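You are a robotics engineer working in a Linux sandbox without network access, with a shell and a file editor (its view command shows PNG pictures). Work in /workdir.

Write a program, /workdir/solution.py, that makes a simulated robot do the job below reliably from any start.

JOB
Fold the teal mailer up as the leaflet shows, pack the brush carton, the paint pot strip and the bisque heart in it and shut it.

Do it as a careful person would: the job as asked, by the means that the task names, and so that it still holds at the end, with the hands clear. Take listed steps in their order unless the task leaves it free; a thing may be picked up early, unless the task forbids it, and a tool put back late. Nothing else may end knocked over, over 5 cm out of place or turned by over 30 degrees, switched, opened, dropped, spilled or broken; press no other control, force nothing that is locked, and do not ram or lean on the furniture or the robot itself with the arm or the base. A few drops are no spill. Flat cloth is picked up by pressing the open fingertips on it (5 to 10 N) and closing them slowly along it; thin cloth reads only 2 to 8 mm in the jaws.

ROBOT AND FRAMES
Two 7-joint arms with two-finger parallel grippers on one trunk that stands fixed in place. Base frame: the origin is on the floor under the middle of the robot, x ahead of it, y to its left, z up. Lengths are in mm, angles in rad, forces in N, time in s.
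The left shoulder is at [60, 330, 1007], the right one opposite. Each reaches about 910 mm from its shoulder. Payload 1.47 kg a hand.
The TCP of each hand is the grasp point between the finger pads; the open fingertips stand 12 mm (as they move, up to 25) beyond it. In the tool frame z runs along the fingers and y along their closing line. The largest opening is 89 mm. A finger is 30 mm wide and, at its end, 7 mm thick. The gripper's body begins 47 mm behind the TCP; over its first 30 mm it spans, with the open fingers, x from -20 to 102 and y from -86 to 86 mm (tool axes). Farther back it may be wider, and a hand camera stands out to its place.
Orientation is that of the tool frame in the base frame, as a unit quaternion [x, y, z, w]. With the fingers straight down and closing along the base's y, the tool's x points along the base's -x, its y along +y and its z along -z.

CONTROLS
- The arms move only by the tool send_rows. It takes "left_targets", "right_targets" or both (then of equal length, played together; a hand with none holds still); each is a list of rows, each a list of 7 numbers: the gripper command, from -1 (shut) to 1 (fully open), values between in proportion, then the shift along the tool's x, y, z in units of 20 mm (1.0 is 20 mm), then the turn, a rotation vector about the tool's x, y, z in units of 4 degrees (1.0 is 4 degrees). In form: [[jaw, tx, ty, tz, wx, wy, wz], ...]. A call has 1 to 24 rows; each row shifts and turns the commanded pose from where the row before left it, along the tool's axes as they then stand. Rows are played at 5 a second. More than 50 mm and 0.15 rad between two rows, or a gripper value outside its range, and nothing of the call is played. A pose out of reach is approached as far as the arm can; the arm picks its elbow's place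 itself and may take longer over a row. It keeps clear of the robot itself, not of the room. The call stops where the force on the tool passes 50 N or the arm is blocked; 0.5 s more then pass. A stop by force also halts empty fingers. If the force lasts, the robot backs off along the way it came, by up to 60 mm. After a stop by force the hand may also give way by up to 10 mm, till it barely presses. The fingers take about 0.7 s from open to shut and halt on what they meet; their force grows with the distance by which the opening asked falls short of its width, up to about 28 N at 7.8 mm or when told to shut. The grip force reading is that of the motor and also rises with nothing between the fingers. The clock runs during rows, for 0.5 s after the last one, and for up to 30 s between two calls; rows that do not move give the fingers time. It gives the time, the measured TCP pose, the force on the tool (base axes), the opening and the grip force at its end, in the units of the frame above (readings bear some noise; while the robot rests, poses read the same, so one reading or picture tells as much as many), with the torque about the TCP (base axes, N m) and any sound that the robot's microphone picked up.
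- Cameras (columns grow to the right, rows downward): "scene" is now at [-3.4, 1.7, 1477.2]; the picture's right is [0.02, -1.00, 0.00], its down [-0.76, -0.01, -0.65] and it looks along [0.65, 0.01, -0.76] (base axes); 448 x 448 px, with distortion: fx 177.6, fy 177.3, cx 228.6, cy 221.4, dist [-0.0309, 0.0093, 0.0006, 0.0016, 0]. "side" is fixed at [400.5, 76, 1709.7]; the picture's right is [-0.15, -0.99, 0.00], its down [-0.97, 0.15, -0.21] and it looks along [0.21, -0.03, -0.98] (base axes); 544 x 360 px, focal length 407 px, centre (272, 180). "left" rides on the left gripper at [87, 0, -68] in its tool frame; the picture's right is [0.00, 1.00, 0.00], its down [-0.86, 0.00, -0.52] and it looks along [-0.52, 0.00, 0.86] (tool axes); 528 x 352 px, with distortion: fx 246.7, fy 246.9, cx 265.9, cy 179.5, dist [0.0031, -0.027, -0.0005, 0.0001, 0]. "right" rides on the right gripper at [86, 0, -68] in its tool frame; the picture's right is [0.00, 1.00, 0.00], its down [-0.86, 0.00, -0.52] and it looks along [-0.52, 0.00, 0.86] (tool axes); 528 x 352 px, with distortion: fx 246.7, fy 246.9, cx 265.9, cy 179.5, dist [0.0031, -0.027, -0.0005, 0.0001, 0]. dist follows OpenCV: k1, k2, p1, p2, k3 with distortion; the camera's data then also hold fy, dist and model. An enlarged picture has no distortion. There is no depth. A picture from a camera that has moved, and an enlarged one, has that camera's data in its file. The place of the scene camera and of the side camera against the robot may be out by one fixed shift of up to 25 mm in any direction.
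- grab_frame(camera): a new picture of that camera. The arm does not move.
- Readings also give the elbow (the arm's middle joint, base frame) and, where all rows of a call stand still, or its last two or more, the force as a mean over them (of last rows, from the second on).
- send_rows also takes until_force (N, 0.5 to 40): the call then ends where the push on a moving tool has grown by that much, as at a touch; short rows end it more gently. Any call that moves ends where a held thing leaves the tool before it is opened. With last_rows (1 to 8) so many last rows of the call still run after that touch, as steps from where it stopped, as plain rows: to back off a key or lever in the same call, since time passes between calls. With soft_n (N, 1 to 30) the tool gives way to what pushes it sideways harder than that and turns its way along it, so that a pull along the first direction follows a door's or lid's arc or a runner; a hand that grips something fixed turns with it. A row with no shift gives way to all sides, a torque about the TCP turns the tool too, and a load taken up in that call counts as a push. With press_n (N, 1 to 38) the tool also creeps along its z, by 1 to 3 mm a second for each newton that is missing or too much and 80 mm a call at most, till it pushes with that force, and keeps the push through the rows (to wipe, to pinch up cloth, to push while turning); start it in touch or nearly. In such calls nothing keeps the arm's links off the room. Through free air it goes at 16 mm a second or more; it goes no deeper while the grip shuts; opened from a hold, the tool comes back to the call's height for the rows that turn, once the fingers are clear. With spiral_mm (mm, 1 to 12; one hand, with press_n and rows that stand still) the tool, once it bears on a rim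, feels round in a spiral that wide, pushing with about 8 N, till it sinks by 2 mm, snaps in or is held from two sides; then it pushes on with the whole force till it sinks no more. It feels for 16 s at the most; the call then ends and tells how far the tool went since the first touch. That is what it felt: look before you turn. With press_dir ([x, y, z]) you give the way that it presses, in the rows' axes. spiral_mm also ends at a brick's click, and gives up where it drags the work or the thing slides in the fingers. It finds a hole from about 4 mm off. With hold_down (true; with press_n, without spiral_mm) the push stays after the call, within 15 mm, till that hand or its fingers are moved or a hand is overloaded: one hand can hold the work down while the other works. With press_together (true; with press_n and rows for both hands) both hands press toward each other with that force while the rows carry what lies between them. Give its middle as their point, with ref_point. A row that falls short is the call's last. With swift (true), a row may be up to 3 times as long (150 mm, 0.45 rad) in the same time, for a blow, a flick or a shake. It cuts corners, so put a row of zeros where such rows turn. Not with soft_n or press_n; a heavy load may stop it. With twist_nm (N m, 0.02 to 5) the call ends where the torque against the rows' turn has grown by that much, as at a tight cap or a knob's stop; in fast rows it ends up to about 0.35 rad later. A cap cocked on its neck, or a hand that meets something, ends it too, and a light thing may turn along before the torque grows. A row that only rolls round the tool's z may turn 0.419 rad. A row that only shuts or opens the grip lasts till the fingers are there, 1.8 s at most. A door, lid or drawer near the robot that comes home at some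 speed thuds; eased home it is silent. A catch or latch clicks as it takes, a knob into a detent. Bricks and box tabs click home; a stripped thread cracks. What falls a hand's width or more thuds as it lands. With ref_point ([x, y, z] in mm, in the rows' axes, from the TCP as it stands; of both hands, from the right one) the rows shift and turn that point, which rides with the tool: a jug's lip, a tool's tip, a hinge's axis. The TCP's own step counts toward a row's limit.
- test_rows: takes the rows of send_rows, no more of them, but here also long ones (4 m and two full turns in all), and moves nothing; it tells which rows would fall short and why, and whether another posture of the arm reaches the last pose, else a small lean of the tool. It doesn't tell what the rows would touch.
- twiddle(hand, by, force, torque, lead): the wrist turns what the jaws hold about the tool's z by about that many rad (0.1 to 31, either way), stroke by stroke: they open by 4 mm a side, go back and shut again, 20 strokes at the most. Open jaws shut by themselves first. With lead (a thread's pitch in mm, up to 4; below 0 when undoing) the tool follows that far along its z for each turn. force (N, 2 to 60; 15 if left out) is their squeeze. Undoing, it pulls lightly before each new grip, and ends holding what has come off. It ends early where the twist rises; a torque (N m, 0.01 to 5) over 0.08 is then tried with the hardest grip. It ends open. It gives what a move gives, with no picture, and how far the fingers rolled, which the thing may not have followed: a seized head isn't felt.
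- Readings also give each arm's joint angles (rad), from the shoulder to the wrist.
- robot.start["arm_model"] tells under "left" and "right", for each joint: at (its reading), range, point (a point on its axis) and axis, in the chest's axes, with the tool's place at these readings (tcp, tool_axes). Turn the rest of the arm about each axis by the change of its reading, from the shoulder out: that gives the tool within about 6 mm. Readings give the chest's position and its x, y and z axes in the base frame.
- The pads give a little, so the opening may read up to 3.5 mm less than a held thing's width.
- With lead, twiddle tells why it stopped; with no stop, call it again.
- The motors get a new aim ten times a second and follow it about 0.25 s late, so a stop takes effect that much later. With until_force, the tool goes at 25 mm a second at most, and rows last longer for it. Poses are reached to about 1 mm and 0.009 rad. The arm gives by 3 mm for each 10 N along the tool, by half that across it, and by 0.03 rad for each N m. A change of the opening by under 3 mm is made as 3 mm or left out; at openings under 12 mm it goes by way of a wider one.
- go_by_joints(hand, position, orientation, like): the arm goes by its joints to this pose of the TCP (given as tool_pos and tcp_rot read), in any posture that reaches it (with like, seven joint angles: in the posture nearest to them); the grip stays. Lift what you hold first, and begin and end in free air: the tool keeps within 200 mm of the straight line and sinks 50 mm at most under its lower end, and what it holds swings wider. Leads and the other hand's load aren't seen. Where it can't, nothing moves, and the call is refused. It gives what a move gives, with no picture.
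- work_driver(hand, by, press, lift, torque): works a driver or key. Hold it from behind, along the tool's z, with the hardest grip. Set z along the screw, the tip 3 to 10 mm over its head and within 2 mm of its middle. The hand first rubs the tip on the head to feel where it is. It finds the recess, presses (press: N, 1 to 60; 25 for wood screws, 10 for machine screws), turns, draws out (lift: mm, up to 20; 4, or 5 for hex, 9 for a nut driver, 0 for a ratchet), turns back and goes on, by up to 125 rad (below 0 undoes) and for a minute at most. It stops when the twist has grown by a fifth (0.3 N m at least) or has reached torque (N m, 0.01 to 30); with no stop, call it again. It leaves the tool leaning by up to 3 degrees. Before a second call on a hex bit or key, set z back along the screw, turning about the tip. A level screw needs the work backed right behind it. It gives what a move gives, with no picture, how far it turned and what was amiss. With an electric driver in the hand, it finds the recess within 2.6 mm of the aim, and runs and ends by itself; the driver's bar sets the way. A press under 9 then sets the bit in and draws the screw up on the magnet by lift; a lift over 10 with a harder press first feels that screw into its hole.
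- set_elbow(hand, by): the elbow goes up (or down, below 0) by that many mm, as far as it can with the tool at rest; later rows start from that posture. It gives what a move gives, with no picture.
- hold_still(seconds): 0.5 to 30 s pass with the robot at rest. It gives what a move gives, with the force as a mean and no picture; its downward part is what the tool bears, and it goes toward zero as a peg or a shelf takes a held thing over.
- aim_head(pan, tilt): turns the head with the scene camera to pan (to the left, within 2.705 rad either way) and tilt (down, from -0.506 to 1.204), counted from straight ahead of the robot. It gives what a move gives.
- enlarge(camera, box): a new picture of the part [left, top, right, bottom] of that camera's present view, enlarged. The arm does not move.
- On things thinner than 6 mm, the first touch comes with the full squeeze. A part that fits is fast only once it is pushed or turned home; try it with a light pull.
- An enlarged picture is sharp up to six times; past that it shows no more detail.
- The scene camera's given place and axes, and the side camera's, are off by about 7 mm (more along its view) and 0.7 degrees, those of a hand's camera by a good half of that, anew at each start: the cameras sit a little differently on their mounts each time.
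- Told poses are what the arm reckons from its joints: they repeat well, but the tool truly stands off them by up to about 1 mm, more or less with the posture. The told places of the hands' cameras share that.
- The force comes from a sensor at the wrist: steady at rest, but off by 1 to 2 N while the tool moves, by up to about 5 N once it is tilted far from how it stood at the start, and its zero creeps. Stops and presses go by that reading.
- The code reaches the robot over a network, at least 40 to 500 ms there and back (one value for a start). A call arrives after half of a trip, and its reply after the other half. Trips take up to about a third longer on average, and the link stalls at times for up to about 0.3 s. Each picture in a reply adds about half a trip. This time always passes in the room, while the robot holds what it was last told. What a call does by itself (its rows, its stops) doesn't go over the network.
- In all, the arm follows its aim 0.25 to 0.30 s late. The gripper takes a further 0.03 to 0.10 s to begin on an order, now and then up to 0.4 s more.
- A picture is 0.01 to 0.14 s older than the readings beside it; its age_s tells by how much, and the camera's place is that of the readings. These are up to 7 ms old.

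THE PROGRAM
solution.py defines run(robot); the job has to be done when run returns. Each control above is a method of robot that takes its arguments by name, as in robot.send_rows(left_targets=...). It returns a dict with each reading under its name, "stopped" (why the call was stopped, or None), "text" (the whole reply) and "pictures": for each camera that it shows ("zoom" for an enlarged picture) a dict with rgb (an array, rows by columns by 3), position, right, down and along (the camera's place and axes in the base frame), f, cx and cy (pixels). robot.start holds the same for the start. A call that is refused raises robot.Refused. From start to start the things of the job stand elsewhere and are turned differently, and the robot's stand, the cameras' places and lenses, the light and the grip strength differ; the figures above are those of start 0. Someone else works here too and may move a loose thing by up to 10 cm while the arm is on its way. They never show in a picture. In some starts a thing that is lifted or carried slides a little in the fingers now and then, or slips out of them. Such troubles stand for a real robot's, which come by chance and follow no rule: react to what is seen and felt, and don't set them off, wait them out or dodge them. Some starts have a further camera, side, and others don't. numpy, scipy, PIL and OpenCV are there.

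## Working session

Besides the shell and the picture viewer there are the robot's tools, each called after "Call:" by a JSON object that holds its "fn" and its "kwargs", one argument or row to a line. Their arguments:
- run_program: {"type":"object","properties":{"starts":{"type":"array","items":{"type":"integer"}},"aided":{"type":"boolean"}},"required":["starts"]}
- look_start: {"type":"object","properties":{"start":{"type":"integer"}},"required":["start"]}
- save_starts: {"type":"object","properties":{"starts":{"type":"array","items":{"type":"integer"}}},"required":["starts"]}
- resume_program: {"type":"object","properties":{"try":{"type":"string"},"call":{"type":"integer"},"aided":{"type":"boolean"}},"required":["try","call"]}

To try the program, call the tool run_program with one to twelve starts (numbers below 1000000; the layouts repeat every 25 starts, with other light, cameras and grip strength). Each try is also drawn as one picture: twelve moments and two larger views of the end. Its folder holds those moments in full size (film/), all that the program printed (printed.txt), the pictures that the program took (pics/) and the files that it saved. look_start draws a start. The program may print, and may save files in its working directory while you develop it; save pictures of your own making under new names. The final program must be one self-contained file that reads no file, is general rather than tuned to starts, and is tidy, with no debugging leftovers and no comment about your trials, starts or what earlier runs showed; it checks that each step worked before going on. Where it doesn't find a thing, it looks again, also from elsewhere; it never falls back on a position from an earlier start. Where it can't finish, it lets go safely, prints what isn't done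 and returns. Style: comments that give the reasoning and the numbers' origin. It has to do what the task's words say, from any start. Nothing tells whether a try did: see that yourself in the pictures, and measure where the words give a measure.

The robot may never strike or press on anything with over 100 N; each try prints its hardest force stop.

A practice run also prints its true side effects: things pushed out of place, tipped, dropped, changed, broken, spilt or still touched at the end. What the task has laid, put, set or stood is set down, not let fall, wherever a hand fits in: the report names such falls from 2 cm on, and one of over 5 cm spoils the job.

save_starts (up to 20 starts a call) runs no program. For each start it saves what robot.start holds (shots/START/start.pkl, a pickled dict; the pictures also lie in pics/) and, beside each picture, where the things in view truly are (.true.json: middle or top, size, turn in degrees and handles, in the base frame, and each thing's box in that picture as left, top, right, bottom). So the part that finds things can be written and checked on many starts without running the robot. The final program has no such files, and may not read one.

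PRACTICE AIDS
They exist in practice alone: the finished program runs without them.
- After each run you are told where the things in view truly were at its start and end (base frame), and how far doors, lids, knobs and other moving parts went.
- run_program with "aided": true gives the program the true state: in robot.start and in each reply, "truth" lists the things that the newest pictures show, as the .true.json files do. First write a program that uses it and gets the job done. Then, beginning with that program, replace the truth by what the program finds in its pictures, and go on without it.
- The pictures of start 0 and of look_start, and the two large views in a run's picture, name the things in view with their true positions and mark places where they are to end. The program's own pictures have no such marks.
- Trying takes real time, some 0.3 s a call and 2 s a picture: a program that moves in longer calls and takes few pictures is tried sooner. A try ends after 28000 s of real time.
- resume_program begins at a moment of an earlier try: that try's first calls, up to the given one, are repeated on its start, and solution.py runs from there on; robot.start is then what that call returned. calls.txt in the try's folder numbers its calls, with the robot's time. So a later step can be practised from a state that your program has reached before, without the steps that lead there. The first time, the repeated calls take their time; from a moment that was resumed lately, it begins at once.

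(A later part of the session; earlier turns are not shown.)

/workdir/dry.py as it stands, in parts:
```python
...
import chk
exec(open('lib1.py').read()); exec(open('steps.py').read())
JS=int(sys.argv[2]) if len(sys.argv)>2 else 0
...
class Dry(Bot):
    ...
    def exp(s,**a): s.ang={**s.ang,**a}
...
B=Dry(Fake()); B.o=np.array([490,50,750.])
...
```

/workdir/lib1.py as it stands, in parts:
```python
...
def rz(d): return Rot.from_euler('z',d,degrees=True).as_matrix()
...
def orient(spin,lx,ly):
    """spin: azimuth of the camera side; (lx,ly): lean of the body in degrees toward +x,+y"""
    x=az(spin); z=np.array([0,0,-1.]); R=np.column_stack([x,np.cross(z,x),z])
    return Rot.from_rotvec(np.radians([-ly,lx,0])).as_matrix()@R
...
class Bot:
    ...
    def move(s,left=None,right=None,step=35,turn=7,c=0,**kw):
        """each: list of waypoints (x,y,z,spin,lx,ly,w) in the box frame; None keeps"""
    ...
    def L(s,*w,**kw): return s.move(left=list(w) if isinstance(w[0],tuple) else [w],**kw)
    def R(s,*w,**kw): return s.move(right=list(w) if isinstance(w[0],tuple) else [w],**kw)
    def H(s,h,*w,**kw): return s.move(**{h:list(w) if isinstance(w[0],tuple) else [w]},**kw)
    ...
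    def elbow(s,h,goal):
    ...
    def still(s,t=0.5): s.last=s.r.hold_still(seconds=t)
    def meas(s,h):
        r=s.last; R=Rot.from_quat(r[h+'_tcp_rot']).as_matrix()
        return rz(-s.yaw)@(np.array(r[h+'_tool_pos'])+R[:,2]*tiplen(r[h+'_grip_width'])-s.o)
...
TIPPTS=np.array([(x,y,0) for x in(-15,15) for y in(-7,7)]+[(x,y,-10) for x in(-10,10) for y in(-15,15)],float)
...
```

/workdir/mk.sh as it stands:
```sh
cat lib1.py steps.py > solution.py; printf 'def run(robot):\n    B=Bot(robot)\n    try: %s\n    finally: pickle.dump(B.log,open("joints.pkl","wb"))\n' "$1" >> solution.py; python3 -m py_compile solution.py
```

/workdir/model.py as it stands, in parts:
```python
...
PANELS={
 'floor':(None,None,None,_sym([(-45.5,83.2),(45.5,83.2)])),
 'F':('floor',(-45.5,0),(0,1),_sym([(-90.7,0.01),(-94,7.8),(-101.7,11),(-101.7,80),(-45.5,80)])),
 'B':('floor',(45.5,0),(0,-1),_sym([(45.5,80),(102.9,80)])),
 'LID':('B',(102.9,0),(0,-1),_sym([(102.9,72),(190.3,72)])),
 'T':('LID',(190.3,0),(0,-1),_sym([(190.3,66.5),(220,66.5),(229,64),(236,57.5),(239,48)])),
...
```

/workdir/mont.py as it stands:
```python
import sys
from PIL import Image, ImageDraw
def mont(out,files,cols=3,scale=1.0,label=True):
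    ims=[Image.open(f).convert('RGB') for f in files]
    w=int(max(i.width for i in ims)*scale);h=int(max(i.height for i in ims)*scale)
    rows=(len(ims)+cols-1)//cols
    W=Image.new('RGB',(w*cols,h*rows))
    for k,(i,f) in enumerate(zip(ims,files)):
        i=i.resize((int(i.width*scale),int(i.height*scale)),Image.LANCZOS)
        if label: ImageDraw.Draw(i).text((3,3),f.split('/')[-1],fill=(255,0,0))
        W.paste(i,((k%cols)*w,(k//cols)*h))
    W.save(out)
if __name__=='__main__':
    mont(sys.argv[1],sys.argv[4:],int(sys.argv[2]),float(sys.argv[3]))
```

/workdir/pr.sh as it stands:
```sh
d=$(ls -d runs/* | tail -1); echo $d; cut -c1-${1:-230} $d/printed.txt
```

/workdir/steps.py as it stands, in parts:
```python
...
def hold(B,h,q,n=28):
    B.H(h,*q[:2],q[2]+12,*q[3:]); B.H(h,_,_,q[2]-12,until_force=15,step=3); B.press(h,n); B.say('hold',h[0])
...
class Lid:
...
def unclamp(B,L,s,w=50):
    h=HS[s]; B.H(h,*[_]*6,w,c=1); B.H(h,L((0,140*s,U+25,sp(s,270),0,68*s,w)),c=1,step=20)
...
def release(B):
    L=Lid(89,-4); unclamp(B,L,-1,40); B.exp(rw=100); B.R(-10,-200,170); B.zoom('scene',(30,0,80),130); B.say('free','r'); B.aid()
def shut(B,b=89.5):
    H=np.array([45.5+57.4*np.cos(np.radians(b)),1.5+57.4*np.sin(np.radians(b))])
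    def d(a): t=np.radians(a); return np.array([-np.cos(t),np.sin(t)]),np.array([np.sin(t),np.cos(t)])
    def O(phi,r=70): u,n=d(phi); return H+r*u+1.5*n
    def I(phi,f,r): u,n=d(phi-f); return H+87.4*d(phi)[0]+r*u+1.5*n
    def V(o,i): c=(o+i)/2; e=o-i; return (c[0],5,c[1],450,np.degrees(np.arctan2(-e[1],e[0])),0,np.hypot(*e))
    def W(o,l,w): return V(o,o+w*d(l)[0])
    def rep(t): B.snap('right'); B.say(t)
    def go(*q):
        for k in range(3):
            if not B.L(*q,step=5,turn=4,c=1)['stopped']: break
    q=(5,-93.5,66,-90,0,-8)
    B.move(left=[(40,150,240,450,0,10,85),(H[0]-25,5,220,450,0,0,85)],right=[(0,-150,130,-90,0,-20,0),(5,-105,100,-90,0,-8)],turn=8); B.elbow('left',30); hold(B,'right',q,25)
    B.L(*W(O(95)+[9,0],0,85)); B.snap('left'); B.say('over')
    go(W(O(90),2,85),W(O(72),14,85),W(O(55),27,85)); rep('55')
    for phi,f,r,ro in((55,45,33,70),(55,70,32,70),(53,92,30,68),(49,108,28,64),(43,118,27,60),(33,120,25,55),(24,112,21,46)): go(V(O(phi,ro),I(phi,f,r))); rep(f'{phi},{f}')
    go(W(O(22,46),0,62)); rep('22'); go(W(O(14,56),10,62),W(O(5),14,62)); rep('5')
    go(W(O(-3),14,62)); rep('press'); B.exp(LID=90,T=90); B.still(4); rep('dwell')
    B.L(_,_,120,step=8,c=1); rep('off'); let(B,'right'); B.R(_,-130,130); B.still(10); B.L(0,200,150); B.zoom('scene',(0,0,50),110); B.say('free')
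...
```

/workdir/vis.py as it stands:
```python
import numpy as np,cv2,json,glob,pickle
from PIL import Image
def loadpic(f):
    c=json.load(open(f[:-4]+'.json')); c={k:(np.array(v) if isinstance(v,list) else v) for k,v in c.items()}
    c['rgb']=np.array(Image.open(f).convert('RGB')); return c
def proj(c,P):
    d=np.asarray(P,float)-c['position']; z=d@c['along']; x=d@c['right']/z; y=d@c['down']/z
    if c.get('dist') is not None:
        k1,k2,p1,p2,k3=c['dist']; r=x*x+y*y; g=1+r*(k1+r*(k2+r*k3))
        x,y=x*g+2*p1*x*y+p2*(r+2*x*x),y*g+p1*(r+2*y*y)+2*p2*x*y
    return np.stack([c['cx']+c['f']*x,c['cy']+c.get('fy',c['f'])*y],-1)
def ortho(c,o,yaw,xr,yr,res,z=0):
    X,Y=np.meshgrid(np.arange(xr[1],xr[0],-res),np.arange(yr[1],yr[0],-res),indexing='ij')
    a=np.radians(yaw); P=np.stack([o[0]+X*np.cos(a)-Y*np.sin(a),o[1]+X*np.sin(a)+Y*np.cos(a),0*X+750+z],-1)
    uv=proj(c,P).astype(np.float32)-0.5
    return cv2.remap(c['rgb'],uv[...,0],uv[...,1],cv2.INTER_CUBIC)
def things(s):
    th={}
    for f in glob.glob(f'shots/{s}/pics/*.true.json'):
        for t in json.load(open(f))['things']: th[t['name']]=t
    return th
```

```bash
cd /workdir; bash pr.sh 210 | head -6; cd runs/046_start12; ls pics | grep png | tr '\n' ' '; python3 ../../mont.py ../../v/a.png 3 0.8 $(ls pics/*.png | sed -n '1,2p;7,10p')
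```

```text
runs/046_start12
421 free r(-10.2 -199.9 169.2) F(1.3 0.1 0.6) M[571, 143, 751] -6 t0 LID=-4 T=49 rfe=89 rbe=89 lo=90 ro=90 lt=90 rt=88 ri=91 lw=91 rw=104
430 elbow 13>26 in 1 l(21.1 5.1 220.5) F(0.3 0.5 0.5) M[571, 143, 751] -6 t0 F=90 B=90 LID=-4 T=49 rfe=89 rbe=89 ro=90 rt=88 ri=91 lw=91 rw=104
435 hold r(6.1 -89.0 58.4) F(-4.2 -3.1 20.2) M[575, 145, 751] -6 t0 F=90 B=90 LID=-5 T=66 rfe=90 rbe=90 ro=90 rt=88 ri=91 lw=91 rw=104
436 over l(19.2 4.6 128.7) F(0.5 0.3 0.8) r(6.2 -88.9 58.4) F(-4.6 -3.3 24.2) M[575, 145, 751] -6 t0 F=90 B=90 LID=-4 T=65 rfe=90 ro=90 lt=90 rt=88 ri=91 lw=91 rw=104
440 55 l(-30.6 5.1 138.0) F(2.5 0.3 1.8) r(6.5 -88.6 58.4) F(-4.2 -3.0 23.9) M[575, 146, 751] -6 t0 F=90 B=91 LID=33 T=50 rfe=90 ro=90 lt=90 rt=88 ri=91 lw=91 rw=103
312_zoom.png 316_scene.png 317_zoom.png 325_left.png 327_right.png 329_right.png 332_right.png 334_right.png 336_right.png 338_right.png 340_right.png 342_right.png 344_right.png 346_right.png 348_right.png 350_right.png 352_right.png 358_zoom.png 
```

View /workdir/v/a.png

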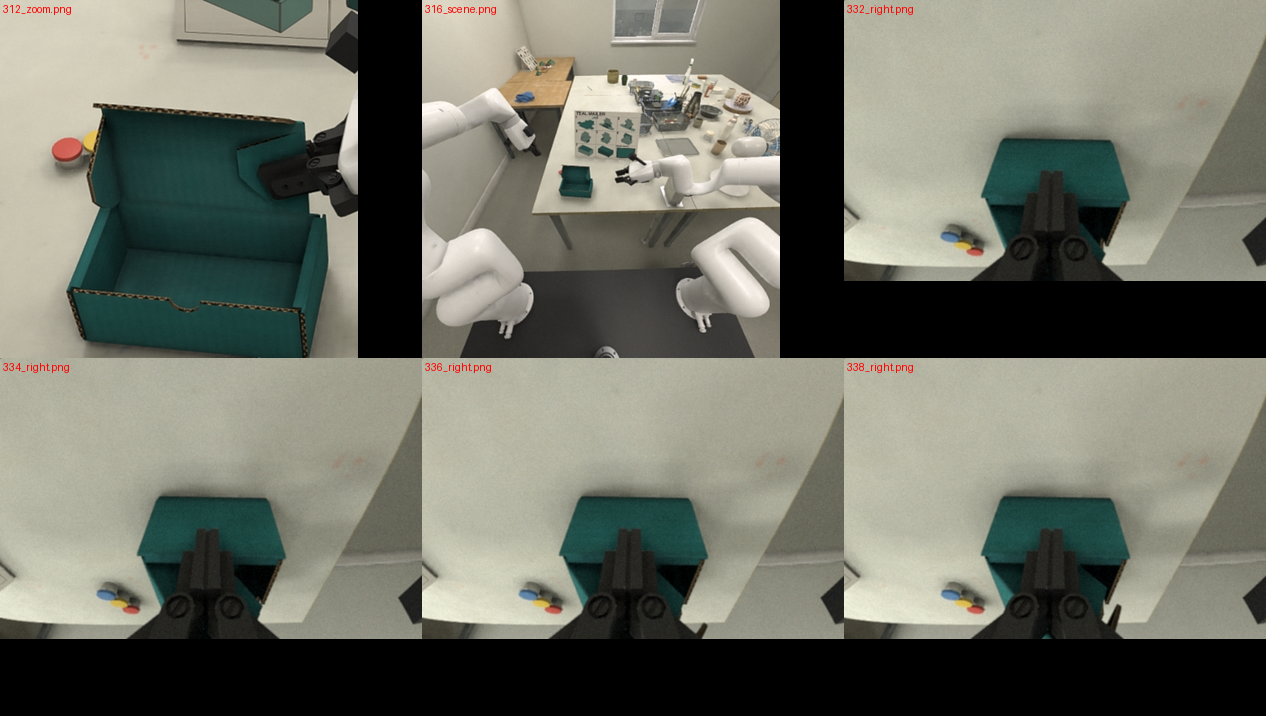

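```bash
cd /workdir
python3 - <<'E'
s=open('steps.py').read()
s=s.replace("L=Lid(89,-4); unclamp(B,L,-1,40); B.exp(rw=100); B.R(-10,-200,170)","L=Lid(89,-4); w=(90,0,-68,58); B.R(*L((-25,-50,U,*w)),c=1,step=20); B.R(*L((-22,-135,U+30,*w)),c=1,step=20); B.exp(rw=100); B.R(-10,-200,170)")
s=s.replace("q=(5,-93.5,66,-90,0,-8)","q=(0,-93.5,66,-90,0,-13)")
s=s.replace("""B.move(left=[(40,150,240,450,0,10,85),(H[0]-25,5,220,450,0,0,85)],right=[(0,-150,130,-90,0,-20,0),(5,-105,100,-90,0,-8)],turn=8); B.elbow('left',30); hold(B,'right',q,25)
""","""B.move(left=[(-60,150,200,450,0,10,0),(-80,25,120,450,-5,5,0)],right=[(0,-150,130,-90,0,-20,0),(0,-105,100,-90,0,-13)],turn=8); B.elbow('left',30); hold(B,'right',q,25)
    B.L((-70,25,48),(-62,25,48)); B.L(-45,until_force=2,step=1.5,c=1); rep('front'); x=B.meas('left')[0]+7+47; print('dx',x); B.o=B.o+rz(B.yaw)@[x,0,0]
    B.L((-75,),(-60,5,225),(H[0]-30,0,220,450,0,0,85))
""")
s=s.replace("return (c[0],5,c[1],450,","return (c[0],0,c[1],450,")
s=s.replace("((55,45,33,70),(55,70,32,70),(53,92,30,68),(49,108,28,64),(43,118,27,60),(33,120,25,55),(24,112,21,46))","((55,45,35,70),(55,70,35,70),(53,92,35,68),(49,110,35,64),(43,121,35,60),(32,123,34,52),(23,114,23,46))")
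open('steps.py','w').write(s)
E
python3 dry.py 'frm("044");B.o=np.array([540,88,750.]);B.yaw=10; B.A={"B":89,"LID":-4}; carry(B,-1,555,131,-8); drop(B,-1); flaps(B,110); release(B); shut(B)' 2 | grep -E "l shut|UNR";python3 dry.py 'frm("044");B.o=np.array([540,88,750.]);B.yaw=10; B.A={"B":89,"LID":-4};B.exp(B=89,F=90,LID=-4,lfe=90,rfe=90,lbe=90,rbe=90,lo=90,ro=90,lt=90,rt=90,li=90,ri=90); carry(B,-1,555,131,-8); drop(B,-1); flaps(B,90); release(B); shut(B)'; bash mk.sh 'B.o=np.array([555,131,750.]);B.yaw=-8; B.q["right"][6]=0; release(B); shut(B)'
```

```text
l shut     sw 11[-4..40] |y|>305 J4 1.3 J6 0.3 J1:0.15 J7:0.33 [2.5, -0.7, -2.2, 1.5, -0.5, 1.5, 1.8]
lid {'B': 89, 'LID': -4}
wing:154 r:POST=22 @ [81, -145, 105, 87, 2, -68, 0]
shut:195 l:back-F=1 @ [-62, 25, 48, 450, -5, 5, 0]
dx 9.000015366135806
shut:196 l:back-F=3 @ [-65, 25, 48, 450, -5, 5, 0]
```

```bash
cd /workdir; python3 - <<'E'
s=open('steps.py').read()
s=s.replace("    B.move(left=[(-60,150,200,450,0,10,0)","    B.elbow('left',35); B.move(left=[(-60,150,200,450,0,10,0)").replace("turn=8); B.elbow('left',30); hold(B,'right',q,25)","turn=8); hold(B,'right',q,25)").replace("B.L((-70,25,48),(-62,25,48))","B.L((-72,25,48),(-66,25,48,450,-12,5))")
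open('steps.py','w').write(s)
E
python3 dry.py 'frm("044");B.o=np.array([540,88,750.]);B.yaw=10; B.A={"B":89,"LID":-4}; carry(B,-1,555,131,-8); drop(B,-1); flaps(B,110); release(B); shut(B)' 2 | grep -E "l shut|UNR"; python3 -c "
exec(open('lib1.py').read())
P=TIPPTS@orient(450,-12,5).T; print(P.round(1))"
```

```text
l shut     sw 31[-36..31] |y|>166 J4 1.3 J6 0.1  [-2.4, -0.7, 2.2, 1.5, 0.5, 1.5, 1.1]
[[ -7.  -15.   -0.2]
 [  6.7 -14.9   2.8]
 [ -6.7  14.9  -2.8]
 [  7.   15.    0.2]
 [-16.8  -9.2   7.5]
 [ 12.5  -9.   13.7]
 [-16.7  10.7   5.8]
 [ 12.7  11.   12. ]]
```

```bash
cd /workdir; python3 dry.py 'frm("044");B.o=np.array([540,88,750.]);B.yaw=10; B.A={"B":89,"LID":-4}; carry(B,-1,555,131,-8); drop(B,-1); flaps(B,110); release(B); shut(B)
for j in B.r.seg["left"][-1][1][:40:2]: print(j.round(2),round(swivel(ARM0["left"],j)),(fk(ARM0["left"],j)[2][[3,5]]).round().tolist())' 2 | head -22
```

```text
lid {'B': 89, 'LID': -4}
dx 9.000014745510178
[-1.03  0.53  1.2   1.61 -0.15  1.33  1.6 ] 31 [[186.0, 445.0, 244.0], [534.0, 398.0, 235.0]]
[-1.05  0.5   1.21  1.65 -0.14  1.31  1.6 ] 30 [[181.0, 442.0, 248.0], [528.0, 394.0, 234.0]]
[-1.08  0.48  1.23  1.68 -0.14  1.29  1.6 ] 29 [[175.0, 439.0, 252.0], [522.0, 390.0, 232.0]]
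[-1.1   0.45  1.25  1.72 -0.13  1.28  1.59] 28 [[169.0, 436.0, 256.0], [516.0, 387.0, 231.0]]
[-1.13  0.43  1.26  1.75 -0.12  1.26  1.58] 26 [[163.0, 432.0, 260.0], [510.0, 383.0, 229.0]]
[-1.16  0.4   1.28  1.78 -0.11  1.25  1.58] 25 [[158.0, 428.0, 264.0], [503.0, 378.0, 228.0]]
[-1.19  0.38  1.3   1.82 -0.1   1.23  1.57] 23 [[152.0, 423.0, 267.0], [497.0, 374.0, 226.0]]
[-1.22  0.35  1.33  1.85 -0.08  1.22  1.56] 22 [[146.0, 418.0, 271.0], [491.0, 370.0, 224.0]]
[-1.26  0.32  1.35  1.88 -0.07  1.2   1.55] 20 [[140.0, 412.0, 275.0], [485.0, 366.0, 223.0]]
[-1.3   0.29  1.38  1.91 -0.05  1.19  1.54] 18 [[135.0, 405.0, 278.0], [478.0, 361.0, 221.0]]
[-1.34  0.25  1.42  1.94 -0.03  1.18  1.52] 16 [[129.0, 398.0, 282.0], [472.0, 356.0, 219.0]]
[-1.4   0.22  1.47  1.97 -0.01  1.16  1.51] 14 [[123.0, 389.0, 285.0], [466.0, 351.0, 217.0]]
[-1.47  0.18  1.53  2.    0.02  1.15  1.48] 12 [[118.0, 379.0, 288.0], [460.0, 346.0, 216.0]]
[-1.58  0.15  1.63  2.03  0.04  1.14  1.47] 10 [[112.0, 372.0, 290.0], [453.0, 342.0, 214.0]]
[-1.68  0.17  1.74  2.05  0.01  1.13  1.5 ] 11 [[107.0, 377.0, 290.0], [447.0, 340.0, 211.0]]
[-1.75  0.19  1.93  2.2  -0.05  0.97  1.64] 11 [[102.0, 376.0, 291.0], [423.0, 294.0, 176.0]]
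[-1.72  0.15  2.01  2.31 -0.06  0.81  1.76] 8 [[104.0, 358.0, 293.0], [400.0, 246.0, 141.0]]
[-1.64 -0.02  1.98  2.36  0.14  0.67  1.67] -1 [[110.0, 306.0, 293.0], [388.0, 211.0, 101.0]]
[-1.75 -0.26  2.11  2.36  0.53  0.6   1.38] -13 [[123.0, 237.0, 276.0], [391.0, 188.0, 55.0]]
[-1.71 -0.22  2.1   2.45  0.56  0.41  1.36] -11 [[117.0, 248.0, 280.0], [368.0, 190.0, 41.0]]
```

```bash
cd /workdir; sed -i "s/    B.elbow('left',35); B.move(left=\[(-60,150,200/    B.elbow('left',55); B.move(left=[(-60,150,200/" steps.py; python3 dry.py 'frm("044");B.o=np.array([540,88,750.]);B.yaw=10; B.A={"B":89,"LID":-4}; carry(B,-1,555,131,-8); drop(B,-1); flaps(B,110); release(B); shut(B)' 2 | grep -E "l shut|UNR"; sed -i "s/x=B.meas('left')\[0\]+7+47/x=B.meas('left')[0]+7.3+47/; s/B.L((-72,25,48),(-66,25,48,450,-12,5))/B.L((-72,25,48),(-66,25,46,450,-28,5))/" steps.py; python3 -c "
exec(open('lib1.py').read())
P=TIPPTS@orient(450,-28,5).T; print(P.round(1))";python3 dry.py 'frm("044");B.o=np.array([540,88,750.]);B.yaw=10; B.A={"B":89,"LID":-4}; carry(B,-1,555,131,-8); drop(B,-1); flaps(B,110); release(B); shut(B)' 2 | grep -E "l shut|UNR"
```

```text
l shut     sw 54[12..54] |y|>346 J4 1.3 J6 0.3 J7:0.32 [-0.7, 0.7, 1.0, 1.5, -0.5, 1.5, 1.8]
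[[ -6.5 -15.1  -2. ]
 [  5.9 -14.8   4.5]
 [ -5.9  14.8  -4.5]
 [  6.5  15.1   2. ]
 [-18.1  -9.4   2.6]
 [  8.3  -8.8  16.7]
 [-17.7  10.5   0.9]
 [  8.8  11.1  15. ]]
l shut     sw 54[2..54] |y|>327 J4 1.3 J6 -0.0 J7:-0.01 [-0.7, 0.7, 1.0, 1.5, -0.5, 1.5, 1.8]
```

```bash
cd /workdir; sed -i "s/x=B.meas('left')\[0\]+7.3+47/x=B.meas('left')[0]+13.5+47/; s/B.L((-72,25,48),(-66,25,46,450,-28,5)); B.L(-45,/B.L((-76,25,48),(-70,25,35,450,-8,0)); B.L(-52,/" steps.py; python3 dry.py 'frm("044");B.o=np.array([540,88,750.]);B.yaw=10; B.A={"B":89,"LID":-4}; carry(B,-1,555,131,-8); drop(B,-1); flaps(B,110); release(B); shut(B)' 2 | grep -E "l shut|UNR"; bash mk.sh 'B.o=np.array([555,131,750.]);B.yaw=-8; B.q["right"][6]=0; release(B); shut(B)'; cat chk.py | head -30
```

```text
l shut     sw 54[12..54] |y|>347 J4 1.3 J6 0.3 J7:0.32 [-0.7, 0.7, 1.0, 1.5, -0.5, 1.5, 1.8]
"""dev: clearances of the hands against the blank, table and each other; reach by IK"""
import numpy as np,pickle
from model import *
from lib1 import orient,tiplen,rz
def _box(x,y,z,d=4):
    g=[np.linspace(a,b,max(2,int(abs(b-a)/d)+1)) for a,b in(x,y,z)]
    P=np.stack(np.meshgrid(*g,indexing='ij'),-1); m=np.zeros(P.shape[:3],bool)
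    m[[0,-1]]=m[:,[0,-1]]=m[:,:,[0,-1]]=True; return P[m]
def _seg(a,b,hw,t):
    out=[]
    for k in np.linspace(0,1,10):
        c=np.array(a)*(1-k)+np.array(b)*k
        out+=[(x,c[0]+dy,c[1]+dz) for x in(-hw,hw) for dy,dz in((t,0),(-t,0),(0,t),(0,-t))]
    return np.array(out)
_c={}
def hand(w):
    w=round(w)
    if w in _c: return _c[w]
    L=tiplen(w); h=w/2; P={}
    mir=lambda p:np.vstack([p,p*[1,-1,1]])
    P['pad']=mir(_box((-15,15),(h,h+7),(L-47,L),2.4))
    P['back']=mir(np.vstack([_box((-10,10),(h+7,h+15),(L-47,L-9.5)),_box((-15,15),(h+5,h+18.5),(L-60,L-47))]))
    a=(h+11.5,L-53); k=(h+26+23*(w/89)*0+21,L-76-0*w)
    o=(59+27*np.sin(np.pi/2*w/89)**0.9,L-78+(w/89)*-8)
    P['link']=mir(np.vstack([_seg(a,(o[0]-6,o[1]),8,6),_seg((o[0]-6,o[1]),(40,-88),8,6),_seg(a,(20,-75),15,5)]))
    P['body']=np.vstack([_box((-26,26),(-54,54),(-90,-58.5),6),_box((-37,37),(-56,56),(-150,-90),8)])
    P['cam']=np.vstack([_box((72,102),(-17,17),(-83,-53),6),_box((88,130),(-17,17),(-126,-80),8),_box((37,100),(-10,10),(-150,-125),8)])
    t=np.linspace(0,2*np.pi,20); P['wrist']=np.array([(46*np.cos(u),46*np.sin(u),z) for u in t for z in range(-290,-149,14)])
    _c[w]=P; return P
def place(q):
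```

Call:
{"fn": "resume_program", "kwargs": {
  "try": "runs/045_start12",
  "call": 269,
  "aided": true
}}

```text
start 12: the program ran to its end; ended at 488 s after 49 calls; force stops 0; side effects: none; picture: runs/047_start12/film.png
truly, at the start (base frame, mm): teal mailer middle [577.0, 56.0, 751.0], turned -93.0 degrees; brush carton middle [738.0, -177.0, 758.0], turned 134.0 degrees; teal mailer inside top [581.0, 56.0, 753.0], turned -93.0 degrees; paint pot strip middle [717.0, 236.0, 758.0], turned -71.0 degrees; bisque heart middle [645.0, -281.0, 758.0], turned 4.0 degrees; teal mailer left front ear middle [511.0, 159.0, 751.0], turned to -0.0 degrees (shut 90.0, open 0.0); teal mailer front wall middle [504.0, 60.0, 751.0], turned to 0.0 degrees (shut 90.0, open 0.0); teal mailer right front ear middle [499.0, -39.0, 751.0], turned to -0.0 degrees (shut 90.0, open 0.0); teal mailer right inner wall middle [568.0, -119.0, 751.0], turned to -0.0 degrees (shut 90.0, open 0.0); teal mailer left outer wall middle [584.0, 168.0, 751.0], turned to -0.0 degrees (shut 90.0, open 0.0); teal mailer left wall top middle [585.0, 200.0, 751.0], turned to -0.0 degrees (shut 90.0, open 0.0); teal mailer right wall top middle [569.0, -88.0, 751.0], turned to -0.0 degrees (shut 90.0, open 0.0); teal mailer left inner wall middle [587.0, 231.0, 751.0], turned to -0.0 degrees (shut 90.0, open 0.0); teal mailer right outer wall middle [571.0, -56.0, 751.0], turned to -0.0 degrees (shut 90.0, open 0.0); drying fan plug middle [515.0, -422.0, 865.0], turned 0.0 degrees; teal mailer left back ear middle [655.0, 151.0, 751.0], turned to 0.0 degrees (shut 90.0, open 0.0)
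truly, at the end (base frame, mm): teal mailer middle [561.0, 139.0, 751.0], turned -100.0 degrees; brush carton middle [738.0, -177.0, 758.0], turned 134.0 degrees; teal mailer inside top [565.0, 138.0, 753.0], turned -100.0 degrees; paint pot strip middle [717.0, 236.0, 758.0], turned -71.0 degrees; bisque heart middle [645.0, -281.0, 758.0], turned 4.0 degrees; teal mailer right wall top middle [547.0, 60.0, 809.0], turned to 88.2 degrees (shut 90.0, open 0.0); teal mailer right outer wall middle [546.0, 57.0, 780.0], turned to 89.5 degrees (shut 90.0, open 0.0); teal mailer right lid wing middle [551.0, 73.0, 787.0], turned to 103.3 degrees (shut 90.0, open 0.0); teal mailer right inner wall middle [547.0, 64.0, 781.0], turned to 91.1 degrees (shut 90.0, open 0.0); teal mailer right front ear middle [521.0, 65.0, 779.0], turned to 89.5 degrees (shut 90.0, open 0.0); teal mailer left wall top middle [576.0, 218.0, 809.0], turned to 90.1 degrees (shut 90.0, open 0.0); teal mailer lid middle [562.0, 139.0, 806.0], turned to 91.5 degrees (shut 90.0, open 0.0); teal mailer left outer wall middle [576.0, 221.0, 780.0], turned to 89.5 degrees (shut 90.0, open 0.0); teal mailer left lid wing middle [576.0, 209.0, 786.0], turned to 91.1 degrees (shut 90.0, open 0.0); teal mailer left inner wall middle [575.0, 214.0, 781.0], turned to 89.1 degrees (shut 90.0, open 0.0); teal mailer left front ear middle [550.0, 223.0, 779.0], turned to 89.4 degrees (shut 90.0, open 0.0)
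truly, parts that move: teal mailer left front ear turns from 90 (shut) to 0 (open) degrees: -0 at the start, -0 to 89.4 on the way, 89.4 at the end; teal mailer front wall turns from 90 (shut) to 0 (open) degrees: 0 at the start, 0 to 90.3 on the way, 89.2 at the end; teal mailer right front ear turns from 90 (shut) to 0 (open) degrees: -0 at the start, -0 to 91.4 on the way, 89.5 at the end; teal mailer right inner wall turns from 90 (shut) to 0 (open) degrees: -0 at the start, -0 to 91.3 on the way, 91.1 at the end; teal mailer left outer wall turns from 90 (shut) to 0 (open) degrees: -0 at the start, -0 to 89.5 on the way, 89.5 at the end; teal mailer left wall top turns from 90 (shut) to 0 (open) degrees: -0 at the start, -0 to 90.4 on the way, 90.1 at the end; teal mailer right wall top turns from 90 (shut) to 0 (open) degrees: -0 at the start, -0 to 88.2 on the way, 88.2 at the end; teal mailer left inner wall turns from 90 (shut) to 0 (open) degrees: -0 at the start, -0 to 89.1 on the way, 89.1 at the end
 lw=91 rw=104
449 55 l(-29.9 1.1 137.1) F(1.9 1.3 3.4) r(-0.9 -89.2 57.2) F(-3.1 -2.7 24.6) M[564, 141, 751] -10 t0 F=90 B=91 LID=29 T=49 rfe=91 ro=90 lt=90 rt=88 ri=91 lw=91 rw=103
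452 55,45 l(-14.8 1.1 128.3) F(1.1 0.1 3.0) r(-0.8 -89.1 57.6) F(-3.0 -2.8 24.6) M[564, 141, 751] -10 t0 F=90 B=91 LID=30 T=52 rfe=91 ro=90 lt=90 rt=88 ri=91 lw=91 rw=103
453 55,70 l(-14.7 0.6 120.7) F(0.5 0.6 2.4) r(-0.6 -89.1 57.6) F(-2.5 -2.2 23.8) M[564, 141, 751] -10 t0 F=90 B=91 LID=31 T=73 rfe=91 ro=90 lt=90 rt=88 ri=91 lw=91 rw=103
455 53,92 l(-14.2 0.7 111.2) F(-0.7 -0.5 3.0) r(-0.5 -89.1 57.6) F(-2.4 -2.3 23.8) M[564, 141, 751] -10 t0 F=90 B=91 LID=34 T=93 rfe=91 ro=90 lt=90 rt=88 ri=91 lw=91 rw=103
457 49,110 l(-12.4 0.6 102.5) F(-1.4 1.1 3.6) r(-0.4 -88.9 57.6) F(-2.4 -1.9 24.1) M[564, 142, 751] -10 t0 F=90 B=91 LID=38 T=111 rfe=91 ro=90 lt=90 rt=88 ri=91 lw=91 rw=103
458 43,121 l(-12.6 1.0 93.6) F(-4.4 0.9 5.3) r(-0.0 -88.7 57.1) F(-1.4 -1.3 23.2) M[565, 142, 751] -10 t0 F=90 B=90 LID=46 T=116 rfe=91 ro=90 lt=90 rt=88 ri=91 lw=91 rw=103
459 32,123 l(-14.2 0.7 82.5) F(-5.1 1.6 7.8) r(0.2 -88.6 57.1) F(-0.7 -0.4 24.3) M[566, 142, 751] -10 t0 F=90 B=88 LID=57 T=116 rfe=91 ro=90 lt=90 rt=88 ri=91 lw=91 rw=103
461 23,114 l(-15.2 0.5 76.6) F(-3.8 1.7 7.7) r(0.3 -88.6 57.1) F(-0.7 -0.3 24.2) M[566, 142, 751] -10 t0 F=90 B=89 LID=64 T=110 rfe=91 ro=90 lt=90 rt=88 ri=91 lw=91 rw=103
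462 22 l(-24.4 0.6 79.6) F(2.8 1.2 4.5) r(0.3 -88.6 57.1) F(-0.9 -0.4 24.2) M[566, 142, 751] -10 t0 F=89 B=91 LID=60 T=107 rfe=91 ro=90 lt=90 rt=88 ri=91 lw=91 rw=103
464 5 l(-52.3 1.0 74.7) F(1.6 0.4 2.8) r(0.2 -88.4 57.1) F(-0.7 -0.1 24.5) M[565, 142, 751] -10 t0 F=89 LID=83 T=96 lfe=89 rfe=91 ro=90 lt=90 rt=88 ri=91 lw=91 rw=103
466 press l(-52.5 0.9 65.1) F(0.4 0.5 3.4) r(0.2 -88.4 57.1) F(-0.7 -0.2 24.2) M[565, 142, 751] -10 t0 F=89 LID=92 T=88 lfe=89 rfe=91 ro=90 lt=90 rt=88 ri=91 lw=91 rw=103
470 dwell l(-52.6 1.0 65.1) F(0.6 0.4 3.3) r(0.3 -88.3 57.1) F(-0.6 -0.1 24.1) M[565, 142, 751] -10 t0 F=89 LID=92 T=88 lfe=89 rfe=91 ro=90 lt=90 rt=88 ri=91 lw=91 rw=103
473 off l(-52.9 1.2 119.8) F(0.3 0.2 0.4) r(0.4 -88.3 57.1) F(-0.6 -0.3 24.0) M[565, 142, 751] -10 t0 F=89 B=91 LID=92 T=88 rfe=91 ro=90 lt=90 rt=88 ri=91 lw=91 rw=103
SHORT right 19.1 [0.25, 0.552, 0.414, 1.796, -0.087, 0.677, 2.405] [243.0, -261.9, 1232.0] []
488 free l(-0.3 198.2 150.3) F(0.1 0.3 0.5) r(-4.0 -129.5 130.2) F(0.5 1.0 0.1) M[561, 139, 751] -10 t0 LID=92 lfe=89 rfe=90 lo=90 ro=90 lt=90 rt=88 li=89 ri=91 lw=91 rw=103
```

```bash
cd /workdir; cp steps.py steps_047.py; bash pr.sh 210 | head -7; cd runs/047_start12; python3 ../../mont.py ../../v/a.png 2 1 $(ls pics/*zoom.png | tail -2)
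```

```text
runs/047_start12
421 free r(-10.6 -199.7 170.4) F(1.3 0.1 0.4) M[560, 139, 751] -10 t0 LID=-4 T=49 rfe=89 rbe=89 lo=90 ro=90 lt=90 rt=88 ri=91 lw=91 rw=104
424 elbow 12>54 in 2 l(16.3 167.9 239.6) F(0.2 0.4 0.3) M[560, 139, 751] -10 t0 LID=-4 T=49 rfe=89 rbe=89 lo=90 ro=90 lt=90 rt=88 ri=91 lw=91 rw=104
437 hold r(2.2 -90.3 57.3) F(-4.2 -4.6 20.4) M[562, 140, 751] -9 t0 F=90 B=90 LID=-4 T=49 rfe=91 rbe=91 ro=91 rt=88 ri=91 lw=91 rw=104
441 front l(-56.2 25.4 37.0) F(0.2 0.4 0.6) r(2.9 -89.6 57.2) F(-4.0 -4.3 25.0) M[563, 141, 751] -10 t0 F=90 lfe=89 rfe=91 lo=90 ro=90 lt=90 rt=88 li=89 ri=91 lw=91 rw=104
dx 4.2516391566961715
446 over l(21.2 1.0 128.7) F(0.3 0.2 0.6) r(-1.0 -89.3 57.2) F(-3.4 -3.3 24.9) M[564, 141, 751] -10 t0 F=90 B=90 LID=-4 T=49 rfe=91 ro=90 lt=90 rt=88 ri=91 lw=91 rw=104
```

View /workdir/v/a.png

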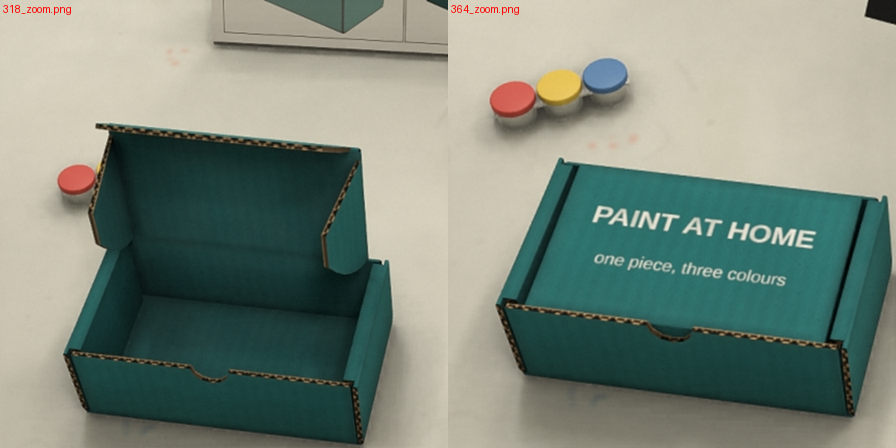

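```bash
cd /workdir; ls -la --time-style=full-iso runs/044_start12 | head; ls -la --time-style=full-iso runs/044_start12/pics | sed -n '4p;$p'; cat > t6.py <<'E'
from vis import *
from model import PANELS
im=np.zeros((5*300,5*400,3),np.uint8)+255
for s in range(25):
    t=things(s); pl=t['drying fan plug']['centre']; E=pl[0]-85; yc=pl[1]+470
    o=np.array([(s%5)*400+170,(s//5)*300+270]); k=0.45
    px=lambda P:(o+np.stack([-(np.array(P)[...,1]-yc),-(np.array(P)[...,0]-E)],-1)*k).astype(np.int32)
    cv2.polylines(im,[px([(E+550,yc+320),(E,yc+320),(E,yc-500)])],False,(0,0,0))
    cv2.fillPoly(im,[px([(E+33,yc-470),(E+137,yc-470),(E+137,yc-400),(E+33,yc-400)])],(128,128,128))
    def R(P,c,a): a=np.radians(a); return np.array(P)@np.array([[np.cos(a),np.sin(a)],[-np.sin(a),np.cos(a)]])+c[:2]
    m=t['teal mailer']
    for n,p in PANELS.items(): cv2.fillPoly(im,[px(R(p[3],m['centre'],m['yaw']+90))],(160,160,0))
    for n,p in PANELS.items(): cv2.polylines(im,[px(R(p[3],[E+60,max(85,yc+37)],0))],True,(0,0,255))
    out=[]
    for n,v in t.items():
        if n.startswith('teal mailer') or 'size' not in v: continue
        a,b=np.array(v['size'][:2])/2; col={'brush carton':(0,120,200),'bisque heart':(200,0,200),'paint pot strip':(255,0,0)}.get(n,(90,90,90))
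        if 'centre' in v: cv2.fillPoly(im,[px(R([(a,b),(-a,b),(-a,-b),(a,-b)],v['centre'],v.get('yaw',0)))],col)
    cv2.putText(im,f'{s} E{E:.0f} yc{yc:.0f}',tuple(int(x) for x in o+[-160,22]),0,0.5,(0,0,0))
cv2.imwrite('v/lay.png',im); print([n for n in t if not n.startswith('teal mailer ')]); print(t['brush carton'])
E
python3 t6.py
```

```text
total 1072
drwxr-xr-x  4 agent agent    4096 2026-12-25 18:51:57.288211863 +0000 .
drwxr-xr-x 47 agent agent    4096 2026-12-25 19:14:26.052261159 +0000 ..
-rw-r--r--  1 agent agent    4773 1970-01-01 00:00:00.000000000 +0000 calls.txt
drwxr-xr-x  2 agent agent    4096 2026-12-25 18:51:57.272211862 +0000 film
-rw-r--r--  1 agent agent 1023002 1970-01-01 00:00:00.000000000 +0000 film.png
-rw-r--r--  1 agent agent    8987 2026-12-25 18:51:34.285845282 +0000 joints.pkl
drwxr-xr-x  2 agent agent    4096 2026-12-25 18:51:34.276182862 +0000 pics
-rw-r--r--  1 agent agent    6525 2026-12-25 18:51:34.280211022 +0000 printed.txt
-rw-r--r--  1 agent agent   26729 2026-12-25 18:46:56.685978728 +0000 solution.py
-rw-r--r-- 1 agent agent    273 1970-01-01 00:00:00.000000000 +0000 080_right.json
-rw-r--r-- 1 agent agent 263816 1970-01-01 00:00:00.000000000 +0000 257_right.pngTraceback (most recent call last):
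  File "/workdir/t6.py", line 5, in <module>
    t=things(s); pl=t['drying fan plug']['centre']; E=pl[0]-85; yc=pl[1]+470
                    ~^^^^^^^^^^^^^^^^^^^
KeyError: 'drying fan plug'
```

View /workdir/v/lay.png

```text
The path /workdir/v/lay.png does not exist. Please provide a valid path.
```

View /workdir/shots/3/pics/000_scene.png

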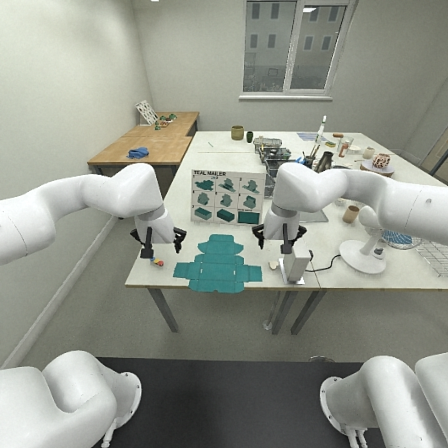

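```bash
cd /workdir; python3 - <<'E'
from vis import *
for s in range(25):
    t=things(s); print(s,[ (n,[int(x) for x in v['centre']],v.get('yaw')) for n,v in t.items() if not n.startswith('teal mailer ')])
E
ls shots/0 shots/0/pics; cat shots/0/pics/000_scene.true.json | head -c 700
```

```text
0 [('teal mailer', [628, 79, 752], -111.0), ('brush carton', [520, -159, 758], -104.0), ('paint pot strip', [764, 312, 758], 158.0), ('bisque heart', [699, -155, 758], 151.0), ('drying fan plug', [565, -372, 865], 0.0)]
1 [('teal mailer', [571, -36, 751], -96.0), ('brush carton', [678, -210, 758], -17.0), ('paint pot strip', [790, 176, 758], -44.0), ('bisque heart', [517, -322, 758], 77.0), ('drying fan plug', [515, -472, 865], 0.0)]
2 [('teal mailer', [592, 64, 751], -75.0), ('brush carton', [790, -256, 758], -161.0), ('paint pot strip', [741, 358, 758], 46.0), ('bisque heart', [547, -150, 758], 60.0), ('drying fan plug', [565, -372, 865], 0.0)]
3 [('teal mailer', [505, 60, 751], -92.0), ('brush carton', [744, -162, 758], -123.0), ('paint pot strip', [551, 357, 758], 63.0), ('bisque heart', [542, -198, 758], 140.0), ('drying fan plug', [515, -322, 865], 0.0)]
4 [('teal mailer', [564, 56, 751], -118.0), ('brush carton', [616, -172, 758], 162.0), ('paint pot strip', [517, 312, 758], 26.0), ('bisque heart', [733, -194, 758], -64.0), ('drying fan plug', [515, -372, 865], 0.0)]
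5 [('teal mailer', [504, -98, 751], -97.0), ('brush carton', [707, -281, 758], -156.0), ('paint pot strip', [625, 92, 758], 0.0), ('bisque heart', [604, -335, 758], -160.0), ('drying fan plug', [515, -472, 865], 0.0)]
6 [('teal mailer', [576, 113, 751], -125.0), ('brush carton', [756, -226, 758], 111.0), ('paint pot strip', [533, 317, 758], 97.0), ('bisque heart', [651, -131, 758], -107.0), ('drying fan plug', [515, -372, 865], 0.0)]
7 [('teal mailer', [601, 23, 751], -60.0), ('brush carton', [742, -223, 758], 166.0), ('paint pot strip', [712, 310, 758], 18.0), ('bisque heart', [789, -59, 758], 121.0), ('drying fan plug', [565, -372, 865], 0.0)]
8 [('teal mailer', [538, -20, 751], -105.0), ('brush carton', [749, -222, 758], 16.0), ('paint pot strip', [508, 271, 758], -48.0), ('bisque heart', [582, -317, 758], 61.0)]
9 [('teal mailer', [600, -56, 751], -103.0), ('brush carton', [637, -307, 758], -94.0), ('paint pot strip', [697, 215, 758], 162.0), ('bisque heart', [732, -373, 758], -79.0), ('drying fan plug', [515, -472, 865], 0.0)]
10 [('teal mailer', [576, -82, 751], -56.0), ('brush carton', [636, -357, 758], 86.0), ('paint pot strip', [564, 132, 758], -167.0), ('bisque heart', [761, -287, 758], 155.0), ('drying fan plug', [515, -472, 865], 0.0)]
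11 [('teal mailer', [566, 59, 751], -98.0), ('brush carton', [599, -206, 758], -70.0), ('paint pot strip', [751, 235, 758], -87.0), ('bisque heart', [507, -268, 758], 36.0), ('drying fan plug', [515, -422, 865], 0.0)]
12 [('teal mailer', [577, 56, 751], -93.0), ('brush carton', [738, -177, 758], 134.0), ('paint pot strip', [717, 236, 758], -71.0), ('bisque heart', [645, -281, 758], 4.0), ('drying fan plug', [515, -422, 865], 0.0)]
13 [('teal mailer', [564, -7, 751], -112.0), ('brush carton', [695, -283, 758], 51.0), ('paint pot strip', [549, 260, 758], 172.0), ('bisque heart', [579, -236, 758], -124.0), ('drying fan plug', [515, -422, 865], 0.0)]
14 [('teal mailer', [601, 33, 751], -65.0), ('brush carton', [701, -282, 758], -93.0), ('paint pot strip', [633, 297, 758], 5.0), ('bisque heart', [573, -199, 758], 149.0), ('drying fan plug', [515, -422, 865], 0.0)]
15 [('teal mailer', [605, 111, 751], -78.0), ('brush carton', [594, -202, 758], -14.0), ('paint pot strip', [501, 338, 758], -97.0), ('bisque heart', [772, -183, 758], -36.0), ('drying fan plug', [515, -372, 865], 0.0)]
16 [('teal mailer', [559, 62, 751], -66.0), ('brush carton', [769, -75, 758], -33.0), ('paint pot strip', [772, 377, 758], -123.0), ('bisque heart', [511, -119, 758], 33.0), ('drying fan plug', [515, -322, 865], 0.0)]
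17 [('teal mailer', [537, 80, 751], -122.0), ('brush carton', [701, -199, 758], 163.0), ('paint pot strip', [534, 282, 758], 57.0), ('bisque heart', [501, -205, 758], -78.0), ('drying fan plug', [515, -372, 865], 0.0)]
18 [('teal mailer', [592, -118, 751], -110.0), ('brush carton', [717, -356, 758], 10.0), ('paint pot strip', [689, 220, 758], -102.0), ('bisque heart', [622, -328, 758], -72.0), ('drying fan plug', [515, -522, 865], 0.0)]
19 [('teal mailer', [589, -40, 751], -91.0), ('brush carton', [675, -283, 758], -85.0), ('paint pot strip', [577, 242, 758], 51.0), ('bisque heart', [831, -280, 758], 168.0), ('drying fan plug', [565, -472, 865], 0.0)]
20 [('teal mailer', [587, 87, 751], -124.0), ('brush carton', [749, -234, 758], -76.0), ('paint pot strip', [805, 335, 758], -12.0), ('bisque heart', [630, -182, 758], -172.0), ('drying fan plug', [565, -372, 865], 0.0)]
21 [('teal mailer', [578, 17, 751], -121.0), ('brush carton', [776, -261, 758], 115.0), ('paint pot strip', [766, 278, 758], -118.0), ('bisque heart', [581, -175, 758], 150.0), ('drying fan plug', [515, -422, 865], 0.0)]
22 [('teal mailer', [601, 207, 751], 156.0), ('brush carton', [721, -85, 758], -24.0), ('paint pot strip', [568, 405, 758], -124.0), ('bisque heart', [538, -160, 758], 169.0), ('drying fan plug', [515, -322, 865], 0.0)]
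23 [('teal mailer', [579, -8, 751], -92.0), ('brush carton', [708, -322, 758], -90.0), ('paint pot strip', [664, 228, 758], -42.0), ('bisque heart', [548, -324, 758], 37.0), ('drying fan plug', [515, -472, 865], 0.0)]
24 [('teal mailer', [585, 100, 751], -111.0), ('brush carton', [648, -120, 758], -10.0), ('paint pot strip', [834, 231, 758], -161.0), ('bisque heart', [560, -194, 758], -167.0)]
shots/0:
pics
start.pkl

shots/0/pics:
000_left.json
000_left.png
000_left.true.json
000_right.json
000_right.png
000_right.true.json
000_scene.json
000_scene.png
000_scene.true.json
000_side.json
000_side.png
000_side.true.json
{"time_s": 0.0, "things": [{"name": "teal mailer", "centre": [628.0, 79.0, 752.0], "size": [166.0, 91.0, 3.0], "yaw": -111.0, "tilt": 0, "foot_top_z": [750.0, 753.0], "box": [199, 212, 234, 232]}, {"name": "brush carton", "centre": [520.0, -159.0, 758.0], "size": [85.0, 28.0, 16.0], "yaw": -104.0, "tilt": 0, "foot_top_z": [750.0, 766.0], "box": [253, 234, 271, 243]}, {"name": "teal mailer inside", "top": [632.0, 78.0, 753.0], "size": [122.0, 64.0], "yaw": -111.0}, {"name": "paint pot strip", "centre": [764.0, 312.0, 758.0], "size": [76.0, 24.0, 16.0], "yaw": 158.0, "tilt": 0, "foot_top_z": [750.0, 766.0]}, {"name": "bisque heart", "centre": [699.0, -155.0, 758.0], "size": [49.0, 45.0, 16.0],
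```

```bash
cd /workdir; cat >> vis.py <<'E'
def table(s):
    t=things(s); pl=t.get('drying fan plug',{}).get('centre') or {8:(515,-422),24:(565,-372)}[s]
    return pl[0]-85,pl[1]+470
E
sed -i "s/pl=t\['drying fan plug'\]\['centre'\]; E=pl\[0\]-85; yc=pl\[1\]+470/E,yc=table(s)/" t6.py; python3 t6.py
```

```text
['teal mailer', 'brush carton', 'paint pot strip', 'bisque heart']
{'name': 'brush carton', 'centre': [648.0, -120.0, 758.0], 'size': [85.0, 28.0, 16.0], 'yaw': -10.0, 'tilt': 0, 'foot_top_z': [750.0, 766.0], 'box': [133, 216, 149, 237]}
```

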